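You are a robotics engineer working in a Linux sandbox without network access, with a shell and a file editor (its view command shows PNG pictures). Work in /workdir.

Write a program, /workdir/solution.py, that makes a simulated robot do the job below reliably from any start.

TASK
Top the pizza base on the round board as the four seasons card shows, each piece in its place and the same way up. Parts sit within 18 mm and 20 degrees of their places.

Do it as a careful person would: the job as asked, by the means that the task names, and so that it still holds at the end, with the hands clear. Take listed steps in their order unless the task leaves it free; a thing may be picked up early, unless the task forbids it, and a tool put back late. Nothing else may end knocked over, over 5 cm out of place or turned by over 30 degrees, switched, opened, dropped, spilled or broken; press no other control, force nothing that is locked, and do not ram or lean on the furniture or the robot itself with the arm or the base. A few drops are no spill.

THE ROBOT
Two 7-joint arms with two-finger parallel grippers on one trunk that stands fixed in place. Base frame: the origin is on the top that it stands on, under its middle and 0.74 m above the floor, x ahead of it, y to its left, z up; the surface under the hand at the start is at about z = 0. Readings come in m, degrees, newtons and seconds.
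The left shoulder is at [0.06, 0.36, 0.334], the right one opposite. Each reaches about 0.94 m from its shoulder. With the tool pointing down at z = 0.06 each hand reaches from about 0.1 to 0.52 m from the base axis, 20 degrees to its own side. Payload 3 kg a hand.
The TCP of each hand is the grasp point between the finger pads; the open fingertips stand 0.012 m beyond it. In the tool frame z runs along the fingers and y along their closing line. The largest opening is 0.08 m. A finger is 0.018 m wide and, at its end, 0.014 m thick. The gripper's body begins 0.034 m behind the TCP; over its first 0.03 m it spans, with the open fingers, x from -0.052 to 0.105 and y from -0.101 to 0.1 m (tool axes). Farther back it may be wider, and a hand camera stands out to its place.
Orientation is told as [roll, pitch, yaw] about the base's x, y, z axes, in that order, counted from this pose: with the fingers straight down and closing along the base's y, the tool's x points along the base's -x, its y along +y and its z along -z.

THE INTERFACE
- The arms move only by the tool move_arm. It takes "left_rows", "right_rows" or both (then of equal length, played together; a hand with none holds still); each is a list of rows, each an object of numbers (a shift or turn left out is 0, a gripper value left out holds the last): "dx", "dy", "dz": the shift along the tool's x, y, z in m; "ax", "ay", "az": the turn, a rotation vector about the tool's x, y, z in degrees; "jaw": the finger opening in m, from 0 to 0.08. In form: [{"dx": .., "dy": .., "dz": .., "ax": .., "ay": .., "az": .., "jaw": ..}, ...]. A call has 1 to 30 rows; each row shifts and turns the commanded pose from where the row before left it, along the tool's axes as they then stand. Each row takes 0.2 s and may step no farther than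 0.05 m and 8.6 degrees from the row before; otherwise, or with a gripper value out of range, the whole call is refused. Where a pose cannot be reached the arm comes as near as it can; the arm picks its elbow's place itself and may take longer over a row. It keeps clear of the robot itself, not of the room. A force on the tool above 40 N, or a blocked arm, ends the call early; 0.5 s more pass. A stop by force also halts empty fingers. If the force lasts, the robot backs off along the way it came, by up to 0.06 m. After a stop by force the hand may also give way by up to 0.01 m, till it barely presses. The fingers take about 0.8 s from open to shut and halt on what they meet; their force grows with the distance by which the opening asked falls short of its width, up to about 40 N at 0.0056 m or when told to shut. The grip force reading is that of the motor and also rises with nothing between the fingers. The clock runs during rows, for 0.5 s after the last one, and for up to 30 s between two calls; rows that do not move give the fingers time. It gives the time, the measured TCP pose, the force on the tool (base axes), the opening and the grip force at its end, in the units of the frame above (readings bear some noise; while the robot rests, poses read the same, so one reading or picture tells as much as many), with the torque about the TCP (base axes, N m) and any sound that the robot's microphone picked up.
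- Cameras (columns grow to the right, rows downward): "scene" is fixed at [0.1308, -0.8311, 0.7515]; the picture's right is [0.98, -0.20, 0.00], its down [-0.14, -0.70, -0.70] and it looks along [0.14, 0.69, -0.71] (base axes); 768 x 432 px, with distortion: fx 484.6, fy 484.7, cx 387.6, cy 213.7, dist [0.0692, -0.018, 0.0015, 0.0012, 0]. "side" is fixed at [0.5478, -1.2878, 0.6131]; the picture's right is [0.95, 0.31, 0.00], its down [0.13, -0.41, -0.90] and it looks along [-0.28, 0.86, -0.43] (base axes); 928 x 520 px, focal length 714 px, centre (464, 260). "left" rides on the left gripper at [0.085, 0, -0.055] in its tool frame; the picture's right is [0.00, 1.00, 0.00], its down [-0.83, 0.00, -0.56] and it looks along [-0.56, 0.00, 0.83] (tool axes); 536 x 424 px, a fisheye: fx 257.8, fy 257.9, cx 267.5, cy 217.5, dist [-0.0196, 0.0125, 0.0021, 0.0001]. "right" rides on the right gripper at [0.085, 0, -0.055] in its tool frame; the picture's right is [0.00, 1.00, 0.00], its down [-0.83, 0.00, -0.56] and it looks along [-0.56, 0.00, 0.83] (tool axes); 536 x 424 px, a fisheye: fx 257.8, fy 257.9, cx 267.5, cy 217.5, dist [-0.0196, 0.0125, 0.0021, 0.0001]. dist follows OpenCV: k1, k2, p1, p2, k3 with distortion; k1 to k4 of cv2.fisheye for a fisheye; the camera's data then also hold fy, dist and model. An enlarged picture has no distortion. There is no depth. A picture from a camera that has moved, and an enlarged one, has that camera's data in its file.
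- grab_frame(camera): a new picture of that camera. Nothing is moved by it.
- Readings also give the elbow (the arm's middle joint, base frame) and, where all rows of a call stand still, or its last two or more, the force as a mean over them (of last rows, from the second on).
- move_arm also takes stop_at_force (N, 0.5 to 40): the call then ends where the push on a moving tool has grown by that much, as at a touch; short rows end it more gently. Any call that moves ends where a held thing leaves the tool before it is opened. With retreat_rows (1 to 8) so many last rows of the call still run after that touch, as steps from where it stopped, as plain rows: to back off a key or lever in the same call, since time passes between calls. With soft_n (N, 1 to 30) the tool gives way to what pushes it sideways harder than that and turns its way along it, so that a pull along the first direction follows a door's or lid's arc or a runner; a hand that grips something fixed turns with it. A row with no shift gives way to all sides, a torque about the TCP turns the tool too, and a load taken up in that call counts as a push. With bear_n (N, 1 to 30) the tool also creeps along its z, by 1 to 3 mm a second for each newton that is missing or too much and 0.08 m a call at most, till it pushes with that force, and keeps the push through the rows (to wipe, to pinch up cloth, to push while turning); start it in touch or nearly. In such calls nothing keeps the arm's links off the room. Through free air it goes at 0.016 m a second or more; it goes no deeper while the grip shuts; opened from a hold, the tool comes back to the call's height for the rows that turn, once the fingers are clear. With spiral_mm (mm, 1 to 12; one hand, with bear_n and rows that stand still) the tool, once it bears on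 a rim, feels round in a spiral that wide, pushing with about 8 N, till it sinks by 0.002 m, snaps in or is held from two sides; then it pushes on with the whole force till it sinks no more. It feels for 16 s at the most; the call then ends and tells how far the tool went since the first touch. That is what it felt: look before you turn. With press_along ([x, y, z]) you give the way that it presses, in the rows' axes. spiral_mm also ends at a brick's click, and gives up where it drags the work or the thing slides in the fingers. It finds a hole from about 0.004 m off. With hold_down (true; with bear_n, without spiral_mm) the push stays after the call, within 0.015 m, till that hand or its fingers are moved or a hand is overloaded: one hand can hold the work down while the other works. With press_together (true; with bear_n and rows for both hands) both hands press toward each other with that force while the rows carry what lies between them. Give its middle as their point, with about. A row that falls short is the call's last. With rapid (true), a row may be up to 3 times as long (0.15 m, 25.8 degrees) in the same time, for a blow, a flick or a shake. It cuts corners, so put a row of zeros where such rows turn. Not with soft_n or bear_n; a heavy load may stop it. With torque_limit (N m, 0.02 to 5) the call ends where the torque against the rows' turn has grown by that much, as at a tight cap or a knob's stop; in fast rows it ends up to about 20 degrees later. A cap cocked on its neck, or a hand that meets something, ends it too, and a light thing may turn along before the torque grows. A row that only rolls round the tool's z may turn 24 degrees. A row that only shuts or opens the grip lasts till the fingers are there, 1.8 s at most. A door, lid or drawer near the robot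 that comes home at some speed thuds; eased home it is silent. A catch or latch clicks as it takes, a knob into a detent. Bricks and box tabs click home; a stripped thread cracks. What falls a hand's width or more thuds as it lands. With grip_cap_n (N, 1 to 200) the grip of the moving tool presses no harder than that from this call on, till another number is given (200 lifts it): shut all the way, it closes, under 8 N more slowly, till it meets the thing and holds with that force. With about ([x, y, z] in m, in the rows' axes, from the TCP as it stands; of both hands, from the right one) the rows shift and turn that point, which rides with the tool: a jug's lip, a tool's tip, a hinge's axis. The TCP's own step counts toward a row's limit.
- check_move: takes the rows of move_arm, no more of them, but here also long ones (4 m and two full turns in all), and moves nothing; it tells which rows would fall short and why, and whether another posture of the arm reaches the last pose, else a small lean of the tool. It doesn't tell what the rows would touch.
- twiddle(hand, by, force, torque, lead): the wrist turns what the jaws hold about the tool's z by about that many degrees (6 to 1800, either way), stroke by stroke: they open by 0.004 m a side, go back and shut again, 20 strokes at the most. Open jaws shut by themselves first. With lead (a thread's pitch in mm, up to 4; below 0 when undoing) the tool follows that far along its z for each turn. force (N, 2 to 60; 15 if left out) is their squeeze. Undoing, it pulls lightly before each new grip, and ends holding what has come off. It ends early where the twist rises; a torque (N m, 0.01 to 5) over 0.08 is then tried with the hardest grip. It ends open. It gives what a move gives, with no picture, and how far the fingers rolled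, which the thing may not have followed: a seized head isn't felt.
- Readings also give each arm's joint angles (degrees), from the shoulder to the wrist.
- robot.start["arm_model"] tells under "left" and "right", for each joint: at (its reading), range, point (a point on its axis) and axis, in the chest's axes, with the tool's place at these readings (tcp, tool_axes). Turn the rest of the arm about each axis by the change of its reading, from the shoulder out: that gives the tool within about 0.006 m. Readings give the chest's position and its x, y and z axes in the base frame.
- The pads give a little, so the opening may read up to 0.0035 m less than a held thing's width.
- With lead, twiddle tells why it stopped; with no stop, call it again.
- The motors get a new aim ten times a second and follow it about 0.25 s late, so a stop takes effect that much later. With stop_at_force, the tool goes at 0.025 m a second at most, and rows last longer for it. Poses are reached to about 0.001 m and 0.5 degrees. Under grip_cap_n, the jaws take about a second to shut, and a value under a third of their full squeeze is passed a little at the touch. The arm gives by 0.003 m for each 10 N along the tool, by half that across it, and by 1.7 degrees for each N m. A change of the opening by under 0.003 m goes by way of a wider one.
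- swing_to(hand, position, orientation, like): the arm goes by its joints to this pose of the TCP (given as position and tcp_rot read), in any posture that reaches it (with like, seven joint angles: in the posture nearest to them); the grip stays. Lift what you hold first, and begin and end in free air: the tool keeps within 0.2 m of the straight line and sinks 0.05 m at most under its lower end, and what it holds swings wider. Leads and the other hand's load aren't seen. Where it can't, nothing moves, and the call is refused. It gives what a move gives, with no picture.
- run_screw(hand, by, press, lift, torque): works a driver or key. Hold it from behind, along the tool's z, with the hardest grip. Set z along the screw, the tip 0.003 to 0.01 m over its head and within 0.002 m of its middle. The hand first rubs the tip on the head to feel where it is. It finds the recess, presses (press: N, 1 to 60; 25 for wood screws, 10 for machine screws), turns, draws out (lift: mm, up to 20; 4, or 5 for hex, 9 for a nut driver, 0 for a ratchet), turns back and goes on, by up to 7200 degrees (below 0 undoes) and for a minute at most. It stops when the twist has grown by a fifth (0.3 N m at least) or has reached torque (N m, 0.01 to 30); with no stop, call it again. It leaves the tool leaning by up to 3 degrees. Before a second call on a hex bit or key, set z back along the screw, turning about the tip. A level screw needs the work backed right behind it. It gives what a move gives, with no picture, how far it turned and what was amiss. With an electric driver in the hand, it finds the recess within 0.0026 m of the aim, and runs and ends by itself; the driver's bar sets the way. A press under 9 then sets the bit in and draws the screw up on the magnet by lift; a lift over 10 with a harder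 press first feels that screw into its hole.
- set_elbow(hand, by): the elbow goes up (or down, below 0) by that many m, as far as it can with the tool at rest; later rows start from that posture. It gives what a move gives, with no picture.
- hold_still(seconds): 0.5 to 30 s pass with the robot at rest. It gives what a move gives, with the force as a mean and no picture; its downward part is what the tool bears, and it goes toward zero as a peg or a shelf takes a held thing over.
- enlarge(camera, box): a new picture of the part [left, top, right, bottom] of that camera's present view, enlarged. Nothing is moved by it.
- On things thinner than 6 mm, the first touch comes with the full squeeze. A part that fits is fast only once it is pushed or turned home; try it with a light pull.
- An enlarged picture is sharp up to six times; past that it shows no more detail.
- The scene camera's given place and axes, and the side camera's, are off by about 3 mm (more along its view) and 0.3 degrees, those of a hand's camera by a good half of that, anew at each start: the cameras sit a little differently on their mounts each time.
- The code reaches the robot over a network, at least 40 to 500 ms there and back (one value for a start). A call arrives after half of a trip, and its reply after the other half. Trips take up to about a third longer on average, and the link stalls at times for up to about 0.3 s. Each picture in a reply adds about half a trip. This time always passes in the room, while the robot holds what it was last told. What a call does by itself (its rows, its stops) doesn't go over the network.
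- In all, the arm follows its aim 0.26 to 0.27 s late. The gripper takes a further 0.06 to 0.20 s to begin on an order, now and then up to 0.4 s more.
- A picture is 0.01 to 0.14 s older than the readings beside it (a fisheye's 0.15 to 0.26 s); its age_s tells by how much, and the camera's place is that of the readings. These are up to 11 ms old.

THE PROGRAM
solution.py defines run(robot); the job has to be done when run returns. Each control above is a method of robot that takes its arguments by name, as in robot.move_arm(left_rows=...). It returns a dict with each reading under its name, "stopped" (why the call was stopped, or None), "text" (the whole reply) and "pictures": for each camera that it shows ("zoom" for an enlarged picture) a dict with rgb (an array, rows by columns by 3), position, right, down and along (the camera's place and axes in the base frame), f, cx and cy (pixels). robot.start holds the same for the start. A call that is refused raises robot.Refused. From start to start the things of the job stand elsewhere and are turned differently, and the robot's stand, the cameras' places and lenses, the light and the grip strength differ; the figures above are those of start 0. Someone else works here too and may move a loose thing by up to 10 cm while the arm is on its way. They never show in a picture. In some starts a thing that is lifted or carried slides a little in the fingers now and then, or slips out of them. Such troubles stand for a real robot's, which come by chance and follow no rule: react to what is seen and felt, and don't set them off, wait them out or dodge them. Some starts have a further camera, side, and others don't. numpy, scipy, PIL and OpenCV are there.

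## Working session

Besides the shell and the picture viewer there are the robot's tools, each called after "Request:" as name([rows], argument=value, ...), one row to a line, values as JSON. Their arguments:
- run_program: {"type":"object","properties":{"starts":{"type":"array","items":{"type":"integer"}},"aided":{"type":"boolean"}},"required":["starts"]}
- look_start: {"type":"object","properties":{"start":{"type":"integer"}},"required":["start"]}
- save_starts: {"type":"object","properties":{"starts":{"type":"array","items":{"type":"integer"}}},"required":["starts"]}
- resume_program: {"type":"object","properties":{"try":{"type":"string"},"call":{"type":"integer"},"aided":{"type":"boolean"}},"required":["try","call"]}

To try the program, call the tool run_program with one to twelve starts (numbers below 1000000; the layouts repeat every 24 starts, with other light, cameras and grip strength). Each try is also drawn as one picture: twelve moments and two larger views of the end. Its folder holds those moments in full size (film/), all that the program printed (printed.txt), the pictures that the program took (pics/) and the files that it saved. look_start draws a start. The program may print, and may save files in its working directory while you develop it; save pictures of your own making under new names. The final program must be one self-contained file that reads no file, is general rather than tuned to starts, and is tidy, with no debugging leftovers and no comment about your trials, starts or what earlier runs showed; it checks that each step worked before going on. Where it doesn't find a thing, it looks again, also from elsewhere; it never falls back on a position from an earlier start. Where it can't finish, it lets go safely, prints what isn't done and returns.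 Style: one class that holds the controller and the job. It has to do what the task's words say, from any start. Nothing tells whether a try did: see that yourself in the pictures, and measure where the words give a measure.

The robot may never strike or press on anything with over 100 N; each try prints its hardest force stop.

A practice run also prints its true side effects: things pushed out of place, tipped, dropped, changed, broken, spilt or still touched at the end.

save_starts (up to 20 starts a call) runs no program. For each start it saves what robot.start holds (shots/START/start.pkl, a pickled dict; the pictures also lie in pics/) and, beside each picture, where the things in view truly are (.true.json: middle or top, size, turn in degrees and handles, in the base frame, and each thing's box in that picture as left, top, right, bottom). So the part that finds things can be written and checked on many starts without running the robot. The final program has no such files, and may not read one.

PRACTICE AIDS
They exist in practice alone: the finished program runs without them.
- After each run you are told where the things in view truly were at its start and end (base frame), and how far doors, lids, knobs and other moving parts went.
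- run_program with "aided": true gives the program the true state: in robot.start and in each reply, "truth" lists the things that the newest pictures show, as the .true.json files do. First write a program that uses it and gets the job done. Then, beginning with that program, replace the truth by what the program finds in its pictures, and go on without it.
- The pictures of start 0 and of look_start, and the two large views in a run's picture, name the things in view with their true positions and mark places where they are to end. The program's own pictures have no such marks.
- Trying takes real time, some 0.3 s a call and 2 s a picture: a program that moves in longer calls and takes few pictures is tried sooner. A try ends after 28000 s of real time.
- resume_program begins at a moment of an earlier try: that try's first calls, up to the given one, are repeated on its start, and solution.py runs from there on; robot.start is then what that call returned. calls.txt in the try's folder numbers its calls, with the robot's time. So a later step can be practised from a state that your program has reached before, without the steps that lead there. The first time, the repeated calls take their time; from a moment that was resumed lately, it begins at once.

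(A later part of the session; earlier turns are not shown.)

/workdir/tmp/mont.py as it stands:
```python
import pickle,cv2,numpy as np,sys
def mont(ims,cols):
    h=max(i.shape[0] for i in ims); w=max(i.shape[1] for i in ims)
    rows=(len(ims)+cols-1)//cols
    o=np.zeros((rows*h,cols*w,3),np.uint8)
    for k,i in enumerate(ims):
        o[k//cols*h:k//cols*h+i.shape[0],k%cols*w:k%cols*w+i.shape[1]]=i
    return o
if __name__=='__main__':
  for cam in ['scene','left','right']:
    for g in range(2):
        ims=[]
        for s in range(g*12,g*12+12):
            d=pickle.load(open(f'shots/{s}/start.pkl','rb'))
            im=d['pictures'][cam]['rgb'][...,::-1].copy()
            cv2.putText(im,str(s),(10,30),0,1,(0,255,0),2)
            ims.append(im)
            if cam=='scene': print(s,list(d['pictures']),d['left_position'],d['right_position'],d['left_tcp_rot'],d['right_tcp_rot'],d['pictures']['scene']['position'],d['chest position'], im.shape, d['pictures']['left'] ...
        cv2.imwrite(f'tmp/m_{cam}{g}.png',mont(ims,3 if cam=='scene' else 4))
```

View /workdir/tmp/m_scene0.png

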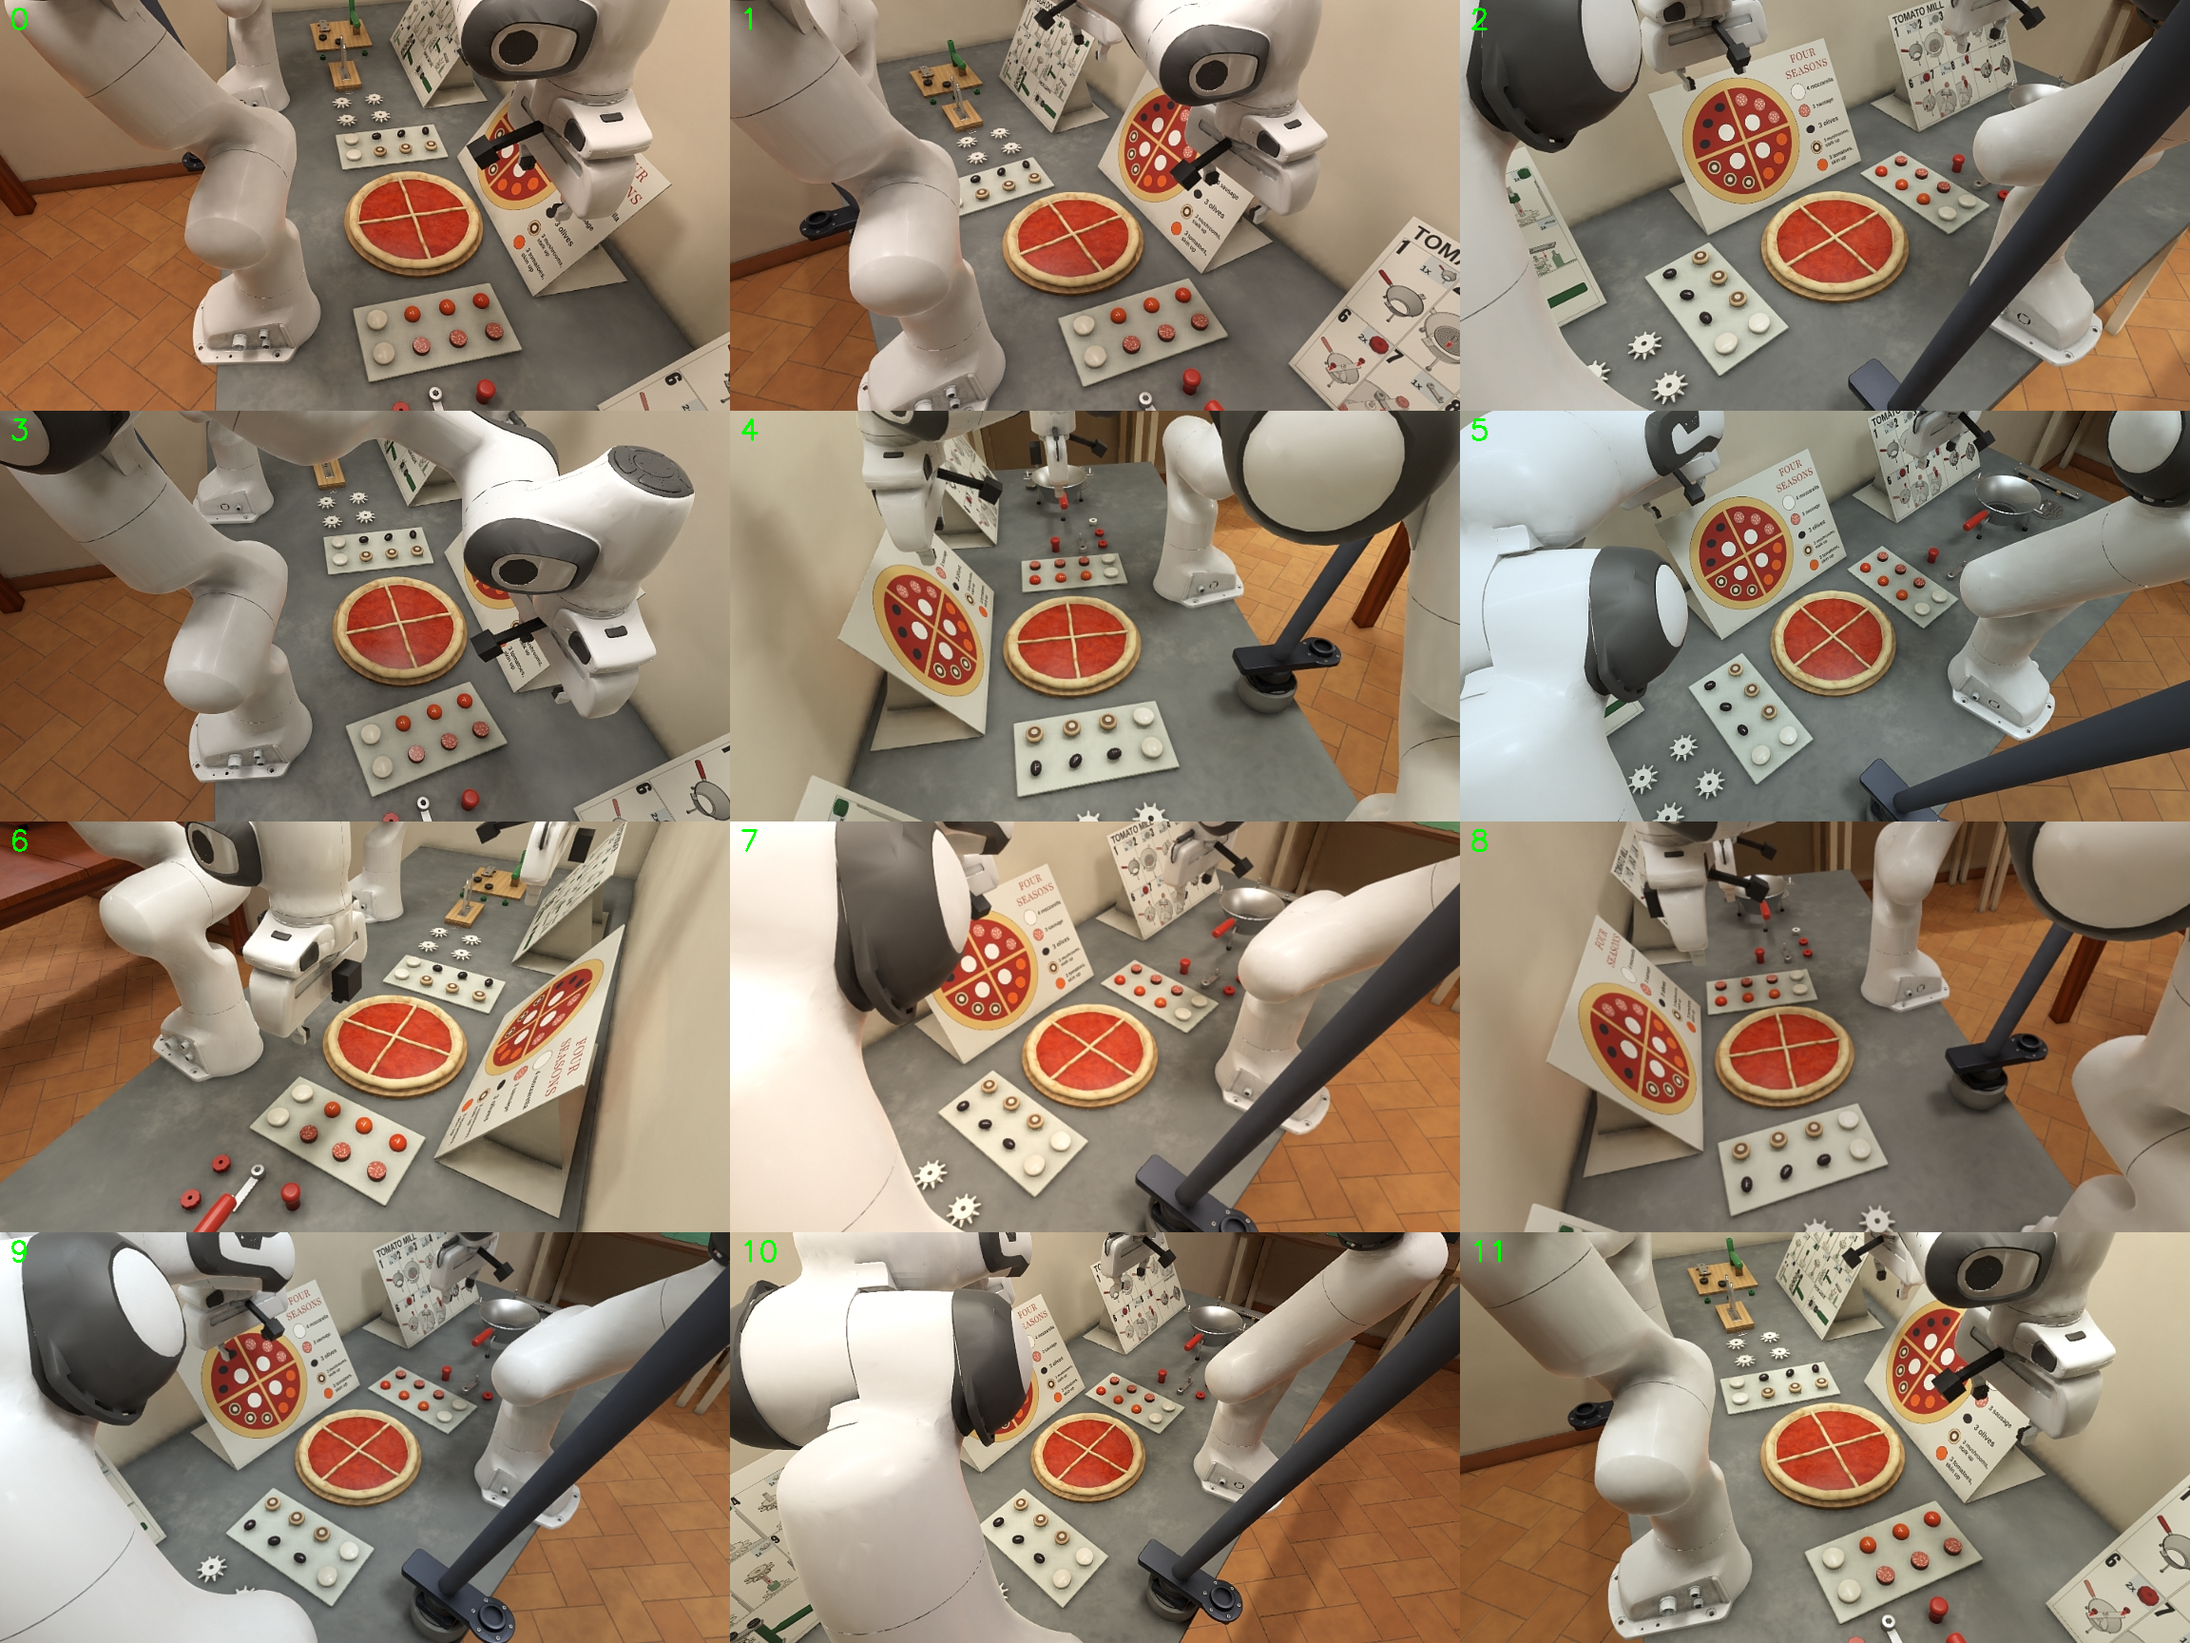

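View /workdir/tmp/m_left0.png

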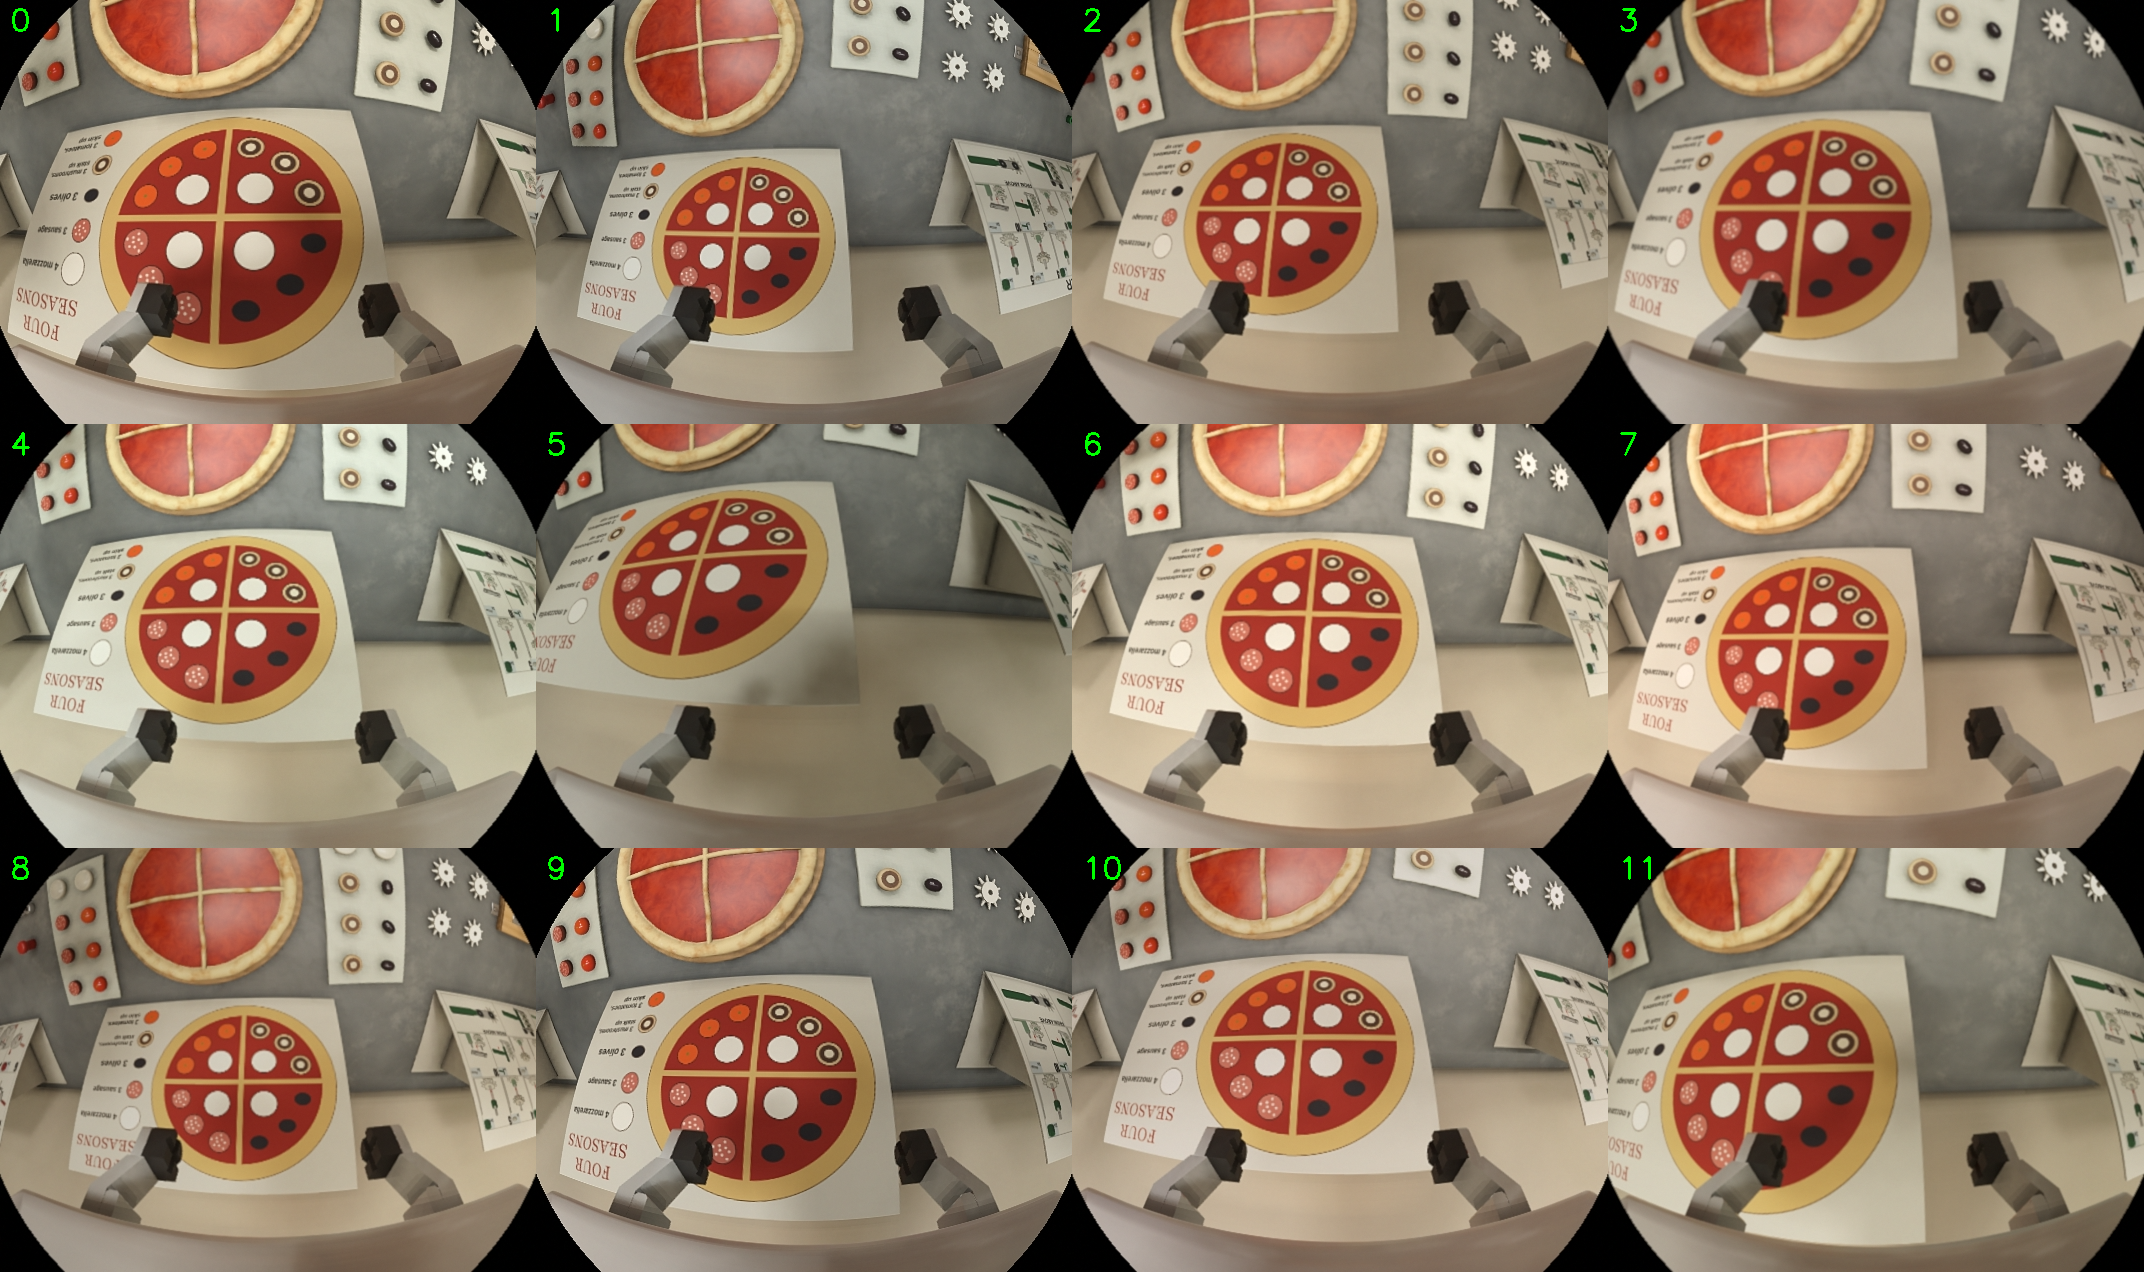

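```bash
cd /workdir; python3 - <<'E'
import cv2,json,glob
im=cv2.imread('tmp/m_scene1.png'); cv2.imwrite('tmp/a.png',cv2.resize(im,None,fx=.7,fy=.7,interpolation=cv2.INTER_AREA))
for s in range(24):
    T={}
    for f in glob.glob(f'shots/{s}/pics/*.true.json'):
        j=json.load(open(f))
        for k in j:
            if k not in('time_s','things'): print('extra',k)
        for t in j['things']:
            T[(t['name'],tuple(t['centre']))]=t
    by={}
    for (n,c),t in sorted(T.items()): by.setdefault(n,[]).append(t)
    print(s,len(T),' | '.join(n[:4]+' '+' '.join('%d,%d'%(t['centre'][0]*1000,t['centre'][1]*1000)+('/%d'%t['yaw'] if 'olive' in n else '') for t in ts) for n,ts in by.items()), set((t['name'][:3],tuple(t['size']),t['tilt'],tuple(t['foot_top_z'])) for t in T.values()) if s%8==0 else '')
E
```

```text
0 16 blac 339,113/6 405,111/43 471,109/80 | mozz 226,-477 228,-413 268,50 273,114 | mush 334,49 400,47 466,46 | saus 292,-476 358,-475 424,-473 | toma 294,-412 360,-411 426,-409 {('moz', (0.038, 0.036, 0.013), 0, (0.008, 0.021)), ('sau', (0.03, 0.029, 0.012), 0, (0.008, 0.02)), ('bla', (0.025, 0.019, 0.018), 0, (0.008, 0.026)), ('tom', (0.03, 0.029, 0.017), 0, (0.008, 0.025)), ('mus', (0.032, 0.031, 0.016), 0, (0.008, 0.024))}
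1 16 blac 240,111/6 306,109/43 372,108/80 | mozz 169,48 174,112 258,-457 271,-394 | mush 235,47 301,46 367,44 | saus 324,-467 389,-477 454,-487 | toma 336,-404 402,-414 467,-424 
2 16 blac 349,111/9 415,113/46 481,116/83 | mozz 266,-486 267,-422 283,44 283,108 | mush 349,47 415,49 480,52 | saus 332,-484 398,-481 464,-479 | toma 333,-419 399,-417 465,-415 
3 16 blac 343,109/2 409,104/39 474,98/76 | mozz 235,-420 240,-484 269,52 277,115 | mush 334,46 400,40 466,35 | saus 306,-475 371,-466 437,-457 | toma 300,-411 365,-402 431,-393 
4 16 blac 314,103/10 380,106/47 446,109/84 | mozz 230,-485 233,-421 248,35 248,99 | mush 314,39 380,42 446,45 | saus 296,-484 362,-484 428,-484 | toma 299,-420 365,-420 431,-420 
5 16 blac 316,108/4 382,104/41 448,100/78 | mozz 243,48 250,112 264,-471 268,-407 | mush 309,44 375,40 441,37 | saus 330,-471 396,-472 462,-473 | toma 334,-407 400,-408 466,-409 
6 16 blac 343,105/6 409,104/43 475,102/80 | mozz 261,-460 269,-396 272,43 277,107 | mush 338,42 404,40 470,38 | saus 327,-465 393,-470 459,-475 | toma 335,-401 401,-406 466,-411 
7 16 blac 309,88/9 375,90/46 441,92/83 | mozz 242,22 243,86 263,-480 267,-416 | mush 308,24 374,26 440,28 | saus 329,-481 395,-482 461,-484 | toma 333,-417 399,-419 465,-420 
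8 16 blac 334,97/13 400,104/50 465,111/87 | mozz 268,90 272,26 283,-459 286,-395 | mush 338,33 403,40 469,47 | saus 349,-459 415,-459 481,-458 | toma 352,-395 418,-395 484,-394 {('moz', (0.038, 0.036, 0.013), 0, (0.008, 0.021)), ('sau', (0.03, 0.029, 0.012), 0, (0.008, 0.02)), ('bla', (0.025, 0.019, 0.018), 0, (0.008, 0.026)), ('tom', (0.03, 0.029, 0.017), 0, (0.008, 0.025)), ('mus', (0.032, 0.031, 0.016), 0, (0.008, 0.024))}
9 16 blac 257,94/14 322,102/51 388,110/88 | mozz 191,86 196,22 267,-485 271,-421 | mush 261,30 327,38 392,46 | saus 333,-486 399,-487 465,-489 | toma 337,-422 403,-423 469,-425 
10 16 blac 255,108/4 321,104/41 387,100/78 | mozz 182,48 189,112 280,-464 284,-400 | mush 248,44 314,40 380,36 | saus 346,-466 412,-468 478,-470 | toma 350,-402 416,-404 482,-406 
11 16 blac 297,110/2 363,103/39 429,97/76 | mozz 223,52 232,116 257,-490 257,-426 | mush 288,46 354,40 420,34 | saus 323,-487 389,-484 455,-481 | toma 323,-423 389,-420 455,-417 
12 16 blac 292,93/5 358,91/42 424,88/79 | mozz 221,31 226,95 249,-457 250,-393 | mush 287,29 353,27 419,25 | saus 315,-456 381,-455 447,-453 | toma 316,-392 382,-391 448,-389 
13 16 blac 345,105/8 411,107/45 477,109/82 | mozz 268,-465 270,-401 278,40 279,104 | mush 344,41 410,43 476,45 | saus 334,-464 400,-463 466,-463 | toma 336,-400 402,-399 468,-399 
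14 16 blac 281,98/2 346,92/39 412,86/76 | mozz 206,41 215,104 240,-459 252,-396 | mush 272,35 338,29 403,23 | saus 306,-468 371,-476 436,-485 | toma 317,-405 383,-413 448,-422 
15 16 blac 326,102/6 392,101/43 458,99/80 | mozz 243,-457 254,-394 256,40 260,104 | mush 322,38 388,37 454,35 | saus 309,-465 374,-472 440,-480 | toma 319,-402 385,-409 450,-417 
16 16 blac 320,110/3 386,106/40 452,102/77 | mozz 240,-456 247,50 250,-393 254,114 | mush 313,46 379,42 445,38 | saus 306,-463 372,-470 437,-477 | toma 316,-400 381,-406 447,-413 {('moz', (0.038, 0.036, 0.013), 0, (0.008, 0.021)), ('sau', (0.03, 0.029, 0.012), 0, (0.008, 0.02)), ('bla', (0.025, 0.019, 0.018), 0, (0.008, 0.026)), ('tom', (0.03, 0.029, 0.017), 0, (0.008, 0.025)), ('mus', (0.032, 0.031, 0.016), 0, (0.008, 0.024))}
17 16 blac 256,112/4 322,109/41 388,105/78 | mozz 183,52 190,116 242,-465 243,-401 | mush 249,49 315,45 381,41 | saus 308,-463 374,-461 440,-459 | toma 309,-399 375,-397 441,-395 
18 16 blac 291,108/2 356,102/39 422,96/76 | mozz 216,50 225,114 229,-481 230,-417 | mush 282,44 347,38 413,32 | saus 295,-479 361,-477 427,-474 | toma 296,-415 362,-413 428,-410 
19 16 blac 316,119/6 382,117/43 448,116/80 | mozz 243,-456 246,56 250,-393 250,120 | mush 312,55 378,54 444,52 | saus 309,-461 375,-465 441,-469 | toma 316,-397 382,-401 448,-405 
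20 16 blac 301,92/8 367,93/45 433,94/82 | mozz 233,26 235,90 246,-412 247,-476 | mush 299,28 365,29 431,30 | saus 313,-471 379,-467 445,-463 | toma 312,-407 377,-403 443,-399 
21 16 blac 341,101/0 407,93/37 472,86/74 | mozz 262,-464 265,46 269,-400 276,109 | mush 331,38 396,30 462,22 | saus 328,-468 394,-472 460,-476 | toma 335,-404 401,-408 467,-412 
22 16 blac 327,114/5 393,111/42 459,109/79 | mozz 256,52 260,-409 261,116 263,-473 | mush 321,50 387,48 453,45 | saus 328,-468 394,-463 460,-457 | toma 326,-404 392,-398 458,-393 
23 16 blac 258,94/13 324,101/50 389,107/87 | mozz 192,87 196,23 262,-470 262,-406 | mush 262,30 327,37 393,43 | saus 328,-467 394,-463 460,-460 | toma 328,-403 393,-399 459,-396 
```

View /workdir/tmp/a.png

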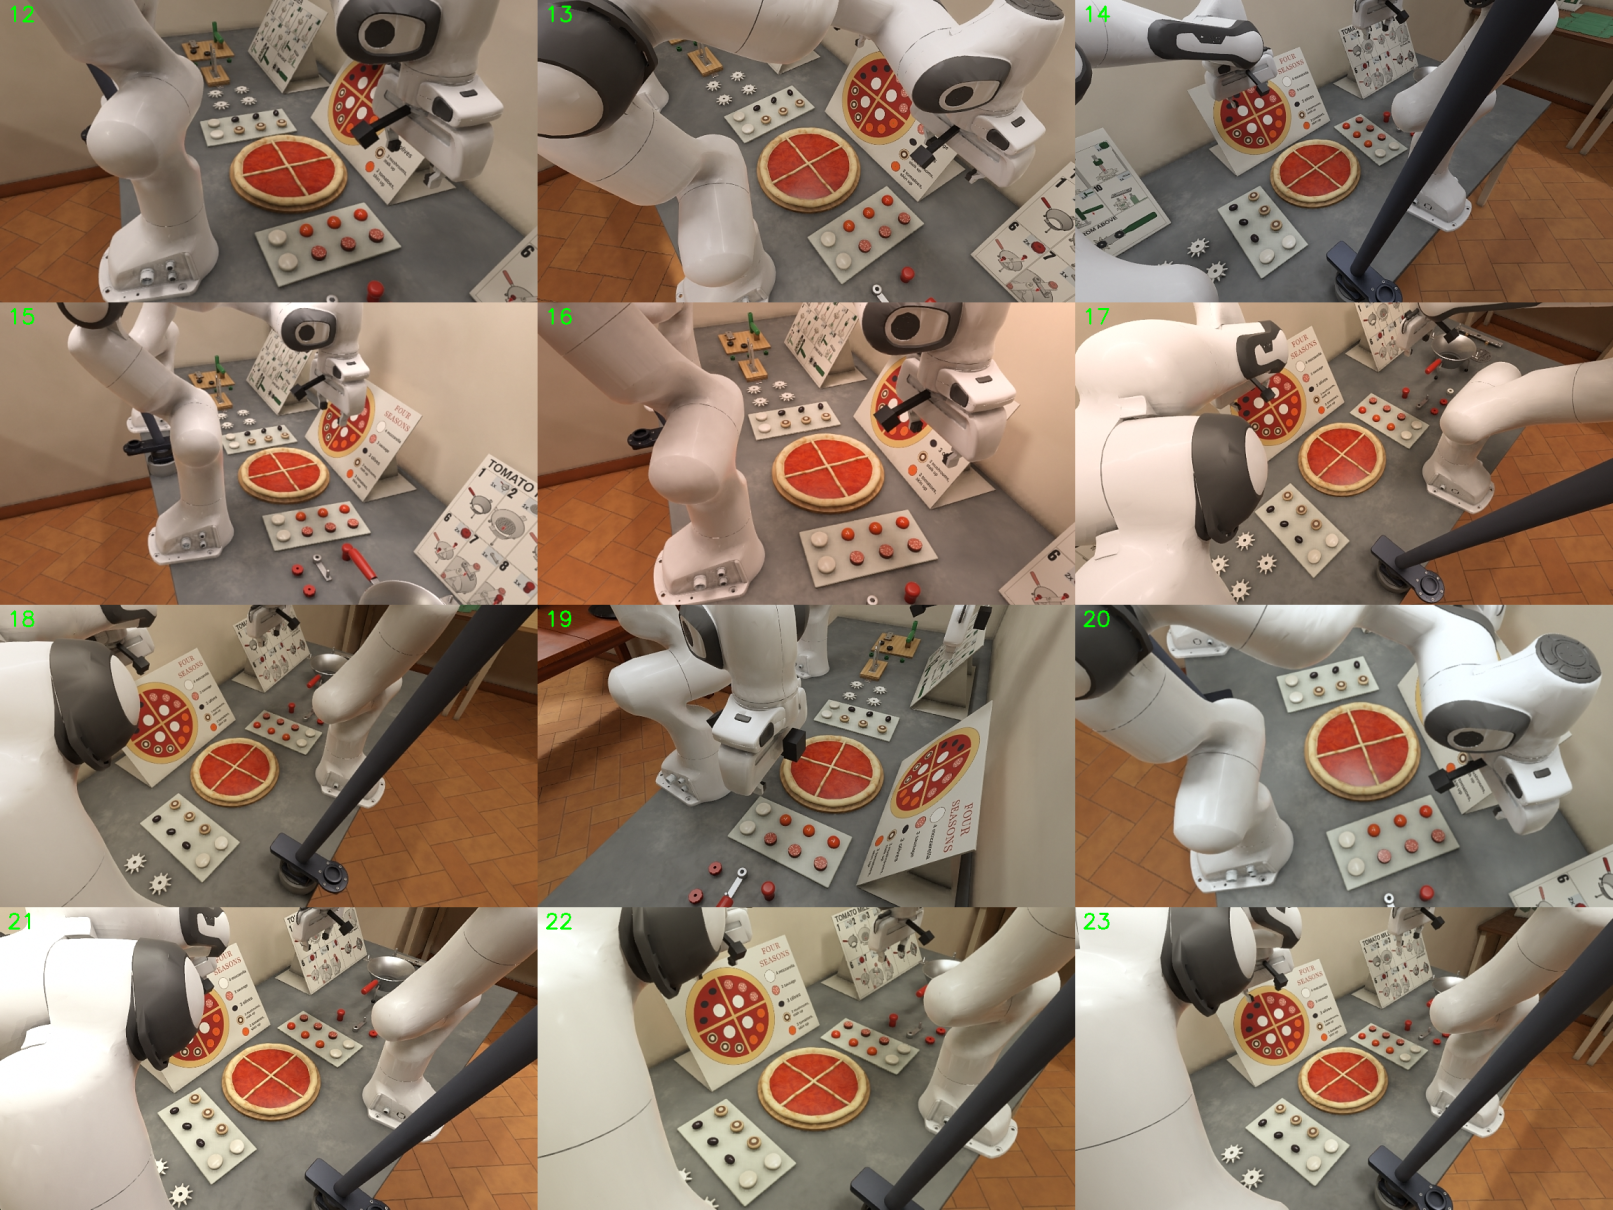

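```bash
cd /workdir; cat > tmp/base.py <<'E'
import numpy as np, cv2, pickle, time
from scipy.spatial.transform import Rotation as Rot
DOWN=np.diag([-1.,1.,-1.])
def rot(yaw=0,pitch=0,roll=0):
    return Rot.from_euler('xyz',[roll,pitch,yaw],degrees=True).as_matrix()@DOWN
class Base:
    def __init__(s,robot):
        s.r=robot; s.last=robot.start; s.n=0
    def pose(s,h):
        r=s.last[h+'_tcp_rot']
        return np.array(s.last[h+'_position']),rot(r[2],r[1],r[0])
    def rows(s,h,way,step=0.04,turn=8,jaw=None):
        p,R=s.pose(h); rows=[]
        for q,Q in way:
            q=np.array(q,float)
            rv=Rot.from_matrix(R.T@Q).as_rotvec()
            n=max(1,int(np.ceil(max(np.linalg.norm(q-p)/step,np.degrees(np.linalg.norm(rv))/turn))))
            d=(q-p)/n
            for i in range(n):
                l=R.T@d; a=np.degrees(rv/n)
                row=dict(dx=l[0],dy=l[1],dz=l[2],ax=a[0],ay=a[1],az=a[2])
                if jaw is not None: row['jaw']=jaw
                rows.append({k:float(v) for k,v in row.items()})
                R=R@Rot.from_rotvec(rv/n).as_matrix()
            p=q
        return rows
    def go(s,h,*way,step=0.04,turn=8,jaw=None,**kw):
        rows=s.rows(h,way,step,turn,jaw)
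        for i in range(0,len(rows),30):
            s.last=s.r.move_arm(**{h+'_rows':rows[i:i+30]},**kw)
        print(h,'->',np.round(way[-1][0],4),'got',s.last[h+'_position'],s.last[h+'_tcp_rot'],'gap',s.last[h+'_finger_gap'],'F',s.last[h+'_contact_force'],'t',s.last['t'],s.last['stopped'],list(s.last.get('pictures',{})))
        return s.last
    def pic(s,cam,name,box=None):
        r=s.r.grab_frame(camera=cam) if box is None else s.r.enlarge(camera=cam,box=box)
        p=r['pictures']['zoom' if box is not None else cam]
        pickle.dump(p,open(name+'.pkl','wb'))
        return r
E
cat tmp/base.py > solution.py; cat >> solution.py <<'E'
def run(robot):
    b=Base(robot)
    r=b.go('left',([0.42,-0.10,0.36],rot()))
    print(r['text']); print(r.keys())
    b.go('left',([0.36,-0.12,0.25],rot(0,-25)))
    r=b.pic('left','card1'); print(r['text']); print(r.keys())
    r=b.pic('left','card1z',[130,60,400,280]); print(r['text']); print({k:(v if k!='rgb' else v.shape) for k,v in r['pictures']['zoom'].items()})
    b.go('left',([0.42,-0.17,0.22],rot(0,-25)))
    b.pic('left','card2')
    b.pic('left','card2z',[130,60,400,280])
    b.go('left',([0.35,-0.17,0.22],rot(0,0)))
    b.pic('left','pz1')
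    b.go('left',([0.28,-0.17,0.22],rot(0,30)))
    b.pic('left','pz2')
    b.pic('left','pz2z',[130,60,400,330])
    b.go('left',([0.35,-0.17,0.10],rot(0,0)))
    b.pic('left','pz3')
    b.go('left',([0.35,0.08,0.12],rot(0,0)))
    b.pic('left','tr1')
    b.go('left',([0.35,0.2,0.25],rot(0,0)))
    b.go('right',([0.35,-0.44,0.12],rot(0,0)))
    b.pic('right','tr2')
    b.pic('side','side')
    b.pic('side','sidez',[460,230,700,350])
E
```

```text
(no output)
```

Request:
run_program(starts=[0], aided=true)

```text
start 0: the program ran to its end; ended at 21 s after 21 calls; force stops 0; side effects: none; picture: runs/004_start0/film.png
truly, at the start (base frame, m): mozzarella slice middle [0.226, -0.477, 0.015], turned -89.0 degrees; sausage slice middle [0.292, -0.476, 0.014], turned -52.0 degrees; sausage slice middle [0.358, -0.475, 0.014], turned -15.0 degrees; sausage slice middle [0.424, -0.473, 0.014], turned 22.0 degrees; mozzarella slice middle [0.273, 0.114, 0.015], turned -31.0 degrees; black olive middle [0.339, 0.113, 0.017], turned 6.0 degrees; black olive middle [0.405, 0.111, 0.017], turned 43.0 degrees; black olive middle [0.471, 0.109, 0.017], turned 80.0 degrees; mozzarella slice middle [0.268, 0.05, 0.015], turned 29.0 degrees; mushroom cap middle [0.334, 0.049, 0.016], turned 66.0 degrees; mushroom cap middle [0.4, 0.047, 0.016], turned 103.0 degrees; mushroom cap middle [0.466, 0.046, 0.016], turned 140.0 degrees; mozzarella slice middle [0.228, -0.413, 0.015], turned 91.0 degrees; tomato half middle [0.294, -0.412, 0.016], turned 128.0 degrees; tomato half middle [0.36, -0.411, 0.016], turned 165.0 degrees; tomato half middle [0.426, -0.409, 0.016], turned -158.0 degrees
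truly, at the end (base frame, m): mozzarella slice middle [0.226, -0.477, 0.015], turned -89.0 degrees; sausage slice middle [0.292, -0.476, 0.014], turned -52.0 degrees; sausage slice middle [0.358, -0.475, 0.014], turned -15.0 degrees; sausage slice middle [0.424, -0.473, 0.014], turned 22.0 degrees; mozzarella slice middle [0.273, 0.114, 0.015], turned -31.0 degrees; black olive middle [0.339, 0.113, 0.017], turned 6.0 degrees; black olive middle [0.405, 0.111, 0.017], turned 43.0 degrees; black olive middle [0.471, 0.109, 0.017], turned 80.0 degrees; mozzarella slice middle [0.268, 0.05, 0.015], turned 29.0 degrees; mushroom cap middle [0.334, 0.049, 0.016], turned 66.0 degrees; mushroom cap middle [0.4, 0.047, 0.016], turned 103.0 degrees; mushroom cap middle [0.466, 0.046, 0.016], turned 140.0 degrees; mozzarella slice middle [0.228, -0.413, 0.015], turned 91.0 degrees; tomato half middle [0.294, -0.412, 0.016], turned 128.0 degrees; tomato half middle [0.36, -0.411, 0.016], turned 165.0 degrees; tomato half middle [0.426, -0.409, 0.016], turned -158.0 degrees
1.5
left_position: [0.4205, -0.1003, 0.3594]
left_tcp_rot: [-0.1, -0.2, 0.1]
left_contact_force: [0.3, 0.5, -0.3]
left_moment: [-0.02, 0.05, -0.04]
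left_finger_gap: 0.0804
left_grip_force: 0.0
left_joint angles: [2.2, 8.1, 52.2, 108.0, -7.1, 67.0, 57.0]
left_elbow: [0.153, 0.288, 0.6386]
right_position: [0.4315, -0.4548, 0.3488]
right_tcp_rot: [0.0, 0.0, 0.0]
right_contact_force: [0.4, 0.0, 0.2]
right_moment: [-0.03, 0.02, 0.0]
right_finger_gap: 0.08
right_grip_force: 0.1
right_joint angles: [-14.1, -29.9, -0.1, 145.7, -0.1, 64.2, -14.3]
right_elbow: [-0.023, -0.3393, 0.6515]
left joints allow a turn about the tool's z of: [290.0, -60.0]
chest position: [0.0001, 0.0001, 0.334]
chest axes: [[1.0, 0.0, 0.0], [0.0, 1.0, 0.0], [0.0, 0.0, 1.0]]
dict_keys(['stopped', 'text', 't', 'left_position', 'left_tcp_rot', 'left_contact_force', 'left_moment', 'left_finger_gap', 'left_grip_force', 'left_joint angles', 'left_elbow', 'right_position', 'right_tcp_rot', 'right_contact_force', 'right_moment', 'right_finger_gap', 'right_grip_force', 'right_joint angles', 'right_elbow', "left joints allow a turn about the tool's z of", 'chest position', 'chest axes', 'truth', 'pictures'])
left -> [ 0.36 -0.12  0.25] got [0.3598, -0.1191, 0.2511] [0.1, -24.8, -0.3] gap 0.0804 F [0.7, 0.3, 0.3] t 3.0 None []
taken
dict_keys(['stopped', 'text', 'taken', 'truth', 'pictures'])
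1.52 times; it has an f, cx and cy of its own
{'position': array([ 0.2596, -0.1188,  0.2651]), 'right': array([0.0075, 1.    , 0.0017]), 'down': array([ 0.5158, -0.0052,  0.8567]), 'along': array([ 0.8567, -0.0056, -0.5158]), 'f': 391.8, 'cx': 274.1, 'cy': 370.7, 'age_s': 0.19, 'rgb': (536, 536, 3)}
left -> [ 0.42 -0.17  0.22] got [0.4217, -0.1706, 0.2201] [0.3, -24.6, -0.1] gap 0.0804 F [-0.3, 0.7, 0.0] t 5.2 None []
left -> [ 0.35 -0.17  0.22] got [0.3471, -0.169, 0.2202] [-0.5, -0.5, -0.1] gap 0.0804 F [0.6, 0.1, 0.2] t 7.5 None []
left -> [ 0.28 -0.17  0.22] got [0.2796, -0.1716, 0.2202] [0.2, 29.8, 0.0] gap 0.0804 F [0.2, 0.7, 0.2] t 9.4 None []
left -> [ 0.35 -0.17  0.1 ] got [0.3512, -0.1685, 0.0995] [0.1, 0.5, 0.4] gap 0.0804 F [-1.1, 0.4, 0.0] t 11.7 None []
left -> [0.35 0.08 0.12] got [0.3508, 0.0789, 0.1181] [-0.2, -0.3, -0.2] gap 0.0804 F [0.8, 0.1, 0.3] t 14.2 None []
left -> [0.35 0.2  0.25] got [0.3511, 0.1994, 0.2518] [0.0, 0.2, 0.1] gap 0.0804 F [-0.3, 0.3, 0.2] t 17.0 None []
right -> [ 0.35 -0.44  0.12] got [0.3494, -0.4422, 0.1206] [-0.1, 0.0, 0.1] gap 0.08 F [-0.1, -0.4, 0.0] t 19.4 None []
```

```bash
cd /workdir; ls runs/004_start0 runs/004_start0/*/ ; head -20 runs/004_start0/printed.txt | cut -c1-300; cat runs/004_start0/calls.txt | cut -c1-200| head; cat > tmp/show.py <<'E'
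import sys,pickle,cv2,numpy as np
sys.path.insert(0,'/workdir/tmp')
from mont import mont
out=sys.argv[1]; cols=int(sys.argv[2]); ims=[]
for f in sys.argv[3:]:
    im=pickle.load(open(f,'rb'))['rgb'][...,::-1].copy() if f.endswith('pkl') else cv2.imread(f)
    cv2.putText(im,'/'.join(f.split('/')[-1:]),(5,15),0,.5,(0,255,0),1); ims.append(im)
cv2.imwrite(out,mont(ims,cols))
E
cd runs/004_start0; python3 ../../tmp/show.py ../../tmp/a.png 3 card1z.pkl card2.pkl card2z.pkl pz1.pkl pz2.pkl pz2z.pkl pz3.pkl tr1.pkl tr2.pkl
```

```text
runs/004_start0:
calls.txt
card1.pkl
card1z.pkl
card2.pkl
card2z.pkl
film
film.png
pics
printed.txt
pz1.pkl
pz2.pkl
pz2z.pkl
pz3.pkl
side.pkl
sidez.pkl
solution.py
tr1.pkl
tr2.pkl

runs/004_start0/film/:
00_0s.png
01_0s.png
02_5s.png
03_5s.png
04_5s.png
05_12s.png
06_12s.png
07_17s.png
08_17s.png
09_17s.png
10_21s.png
11_21s.png

runs/004_start0/pics/:
000_left.json
000_left.png
000_right.json
000_right.png
000_scene.json
000_scene.png
000_side.json
000_side.png
003_left.json
003_left.png
004_zoom.json
004_zoom.png
007_left.json
007_left.png
008_zoom.json
008_zoom.png
010_left.json
010_left.png
012_left.json
012_left.png
013_zoom.json
013_zoom.png
016_left.json
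016_left.png
018_left.json
018_left.png
022_right.json
022_right.png
023_side.json
023_side.png
024_zoom.json
024_zoom.png
left -> [ 0.42 -0.1   0.36] got [0.4205, -0.1003, 0.3594] [-0.1, -0.2, 0.1] gap 0.0804 F [0.3, 0.5, -0.3] t 1.5 None []
t: 1.5
left_position: [0.4205, -0.1003, 0.3594]
left_tcp_rot: [-0.1, -0.2, 0.1]
left_contact_force: [0.3, 0.5, -0.3]
left_moment: [-0.02, 0.05, -0.04]
left_finger_gap: 0.0804
left_grip_force: 0.0
left_joint angles: [2.2, 8.1, 52.2, 108.0, -7.1, 67.0, 57.0]
left_elbow: [0.153, 0.288, 0.6386]
right_position: [0.4315, -0.4548, 0.3488]
right_tcp_rot: [0.0, 0.0, 0.0]
right_contact_force: [0.4, 0.0, 0.2]
right_moment: [-0.03, 0.02, 0.0]
right_finger_gap: 0.08
right_grip_force: 0.1
right_joint angles: [-14.1, -29.9, -0.1, 145.7, -0.1, 64.2, -14.3]
right_elbow: [-0.023, -0.3393, 0.6515]
left joints allow a turn about the tool's z of: [290.0, -60.0]
chest position: [0.0001, 0.0001, 0.334]
1 1.5 s move_arm
2 3.0 s move_arm
3 3.3 s grab_frame
4 3.7 s enlarge
5 5.2 s move_arm
6 5.5 s grab_frame
7 5.8 s enlarge
8 7.5 s move_arm
9 7.7 s grab_frame
10 9.4 s move_arm
```

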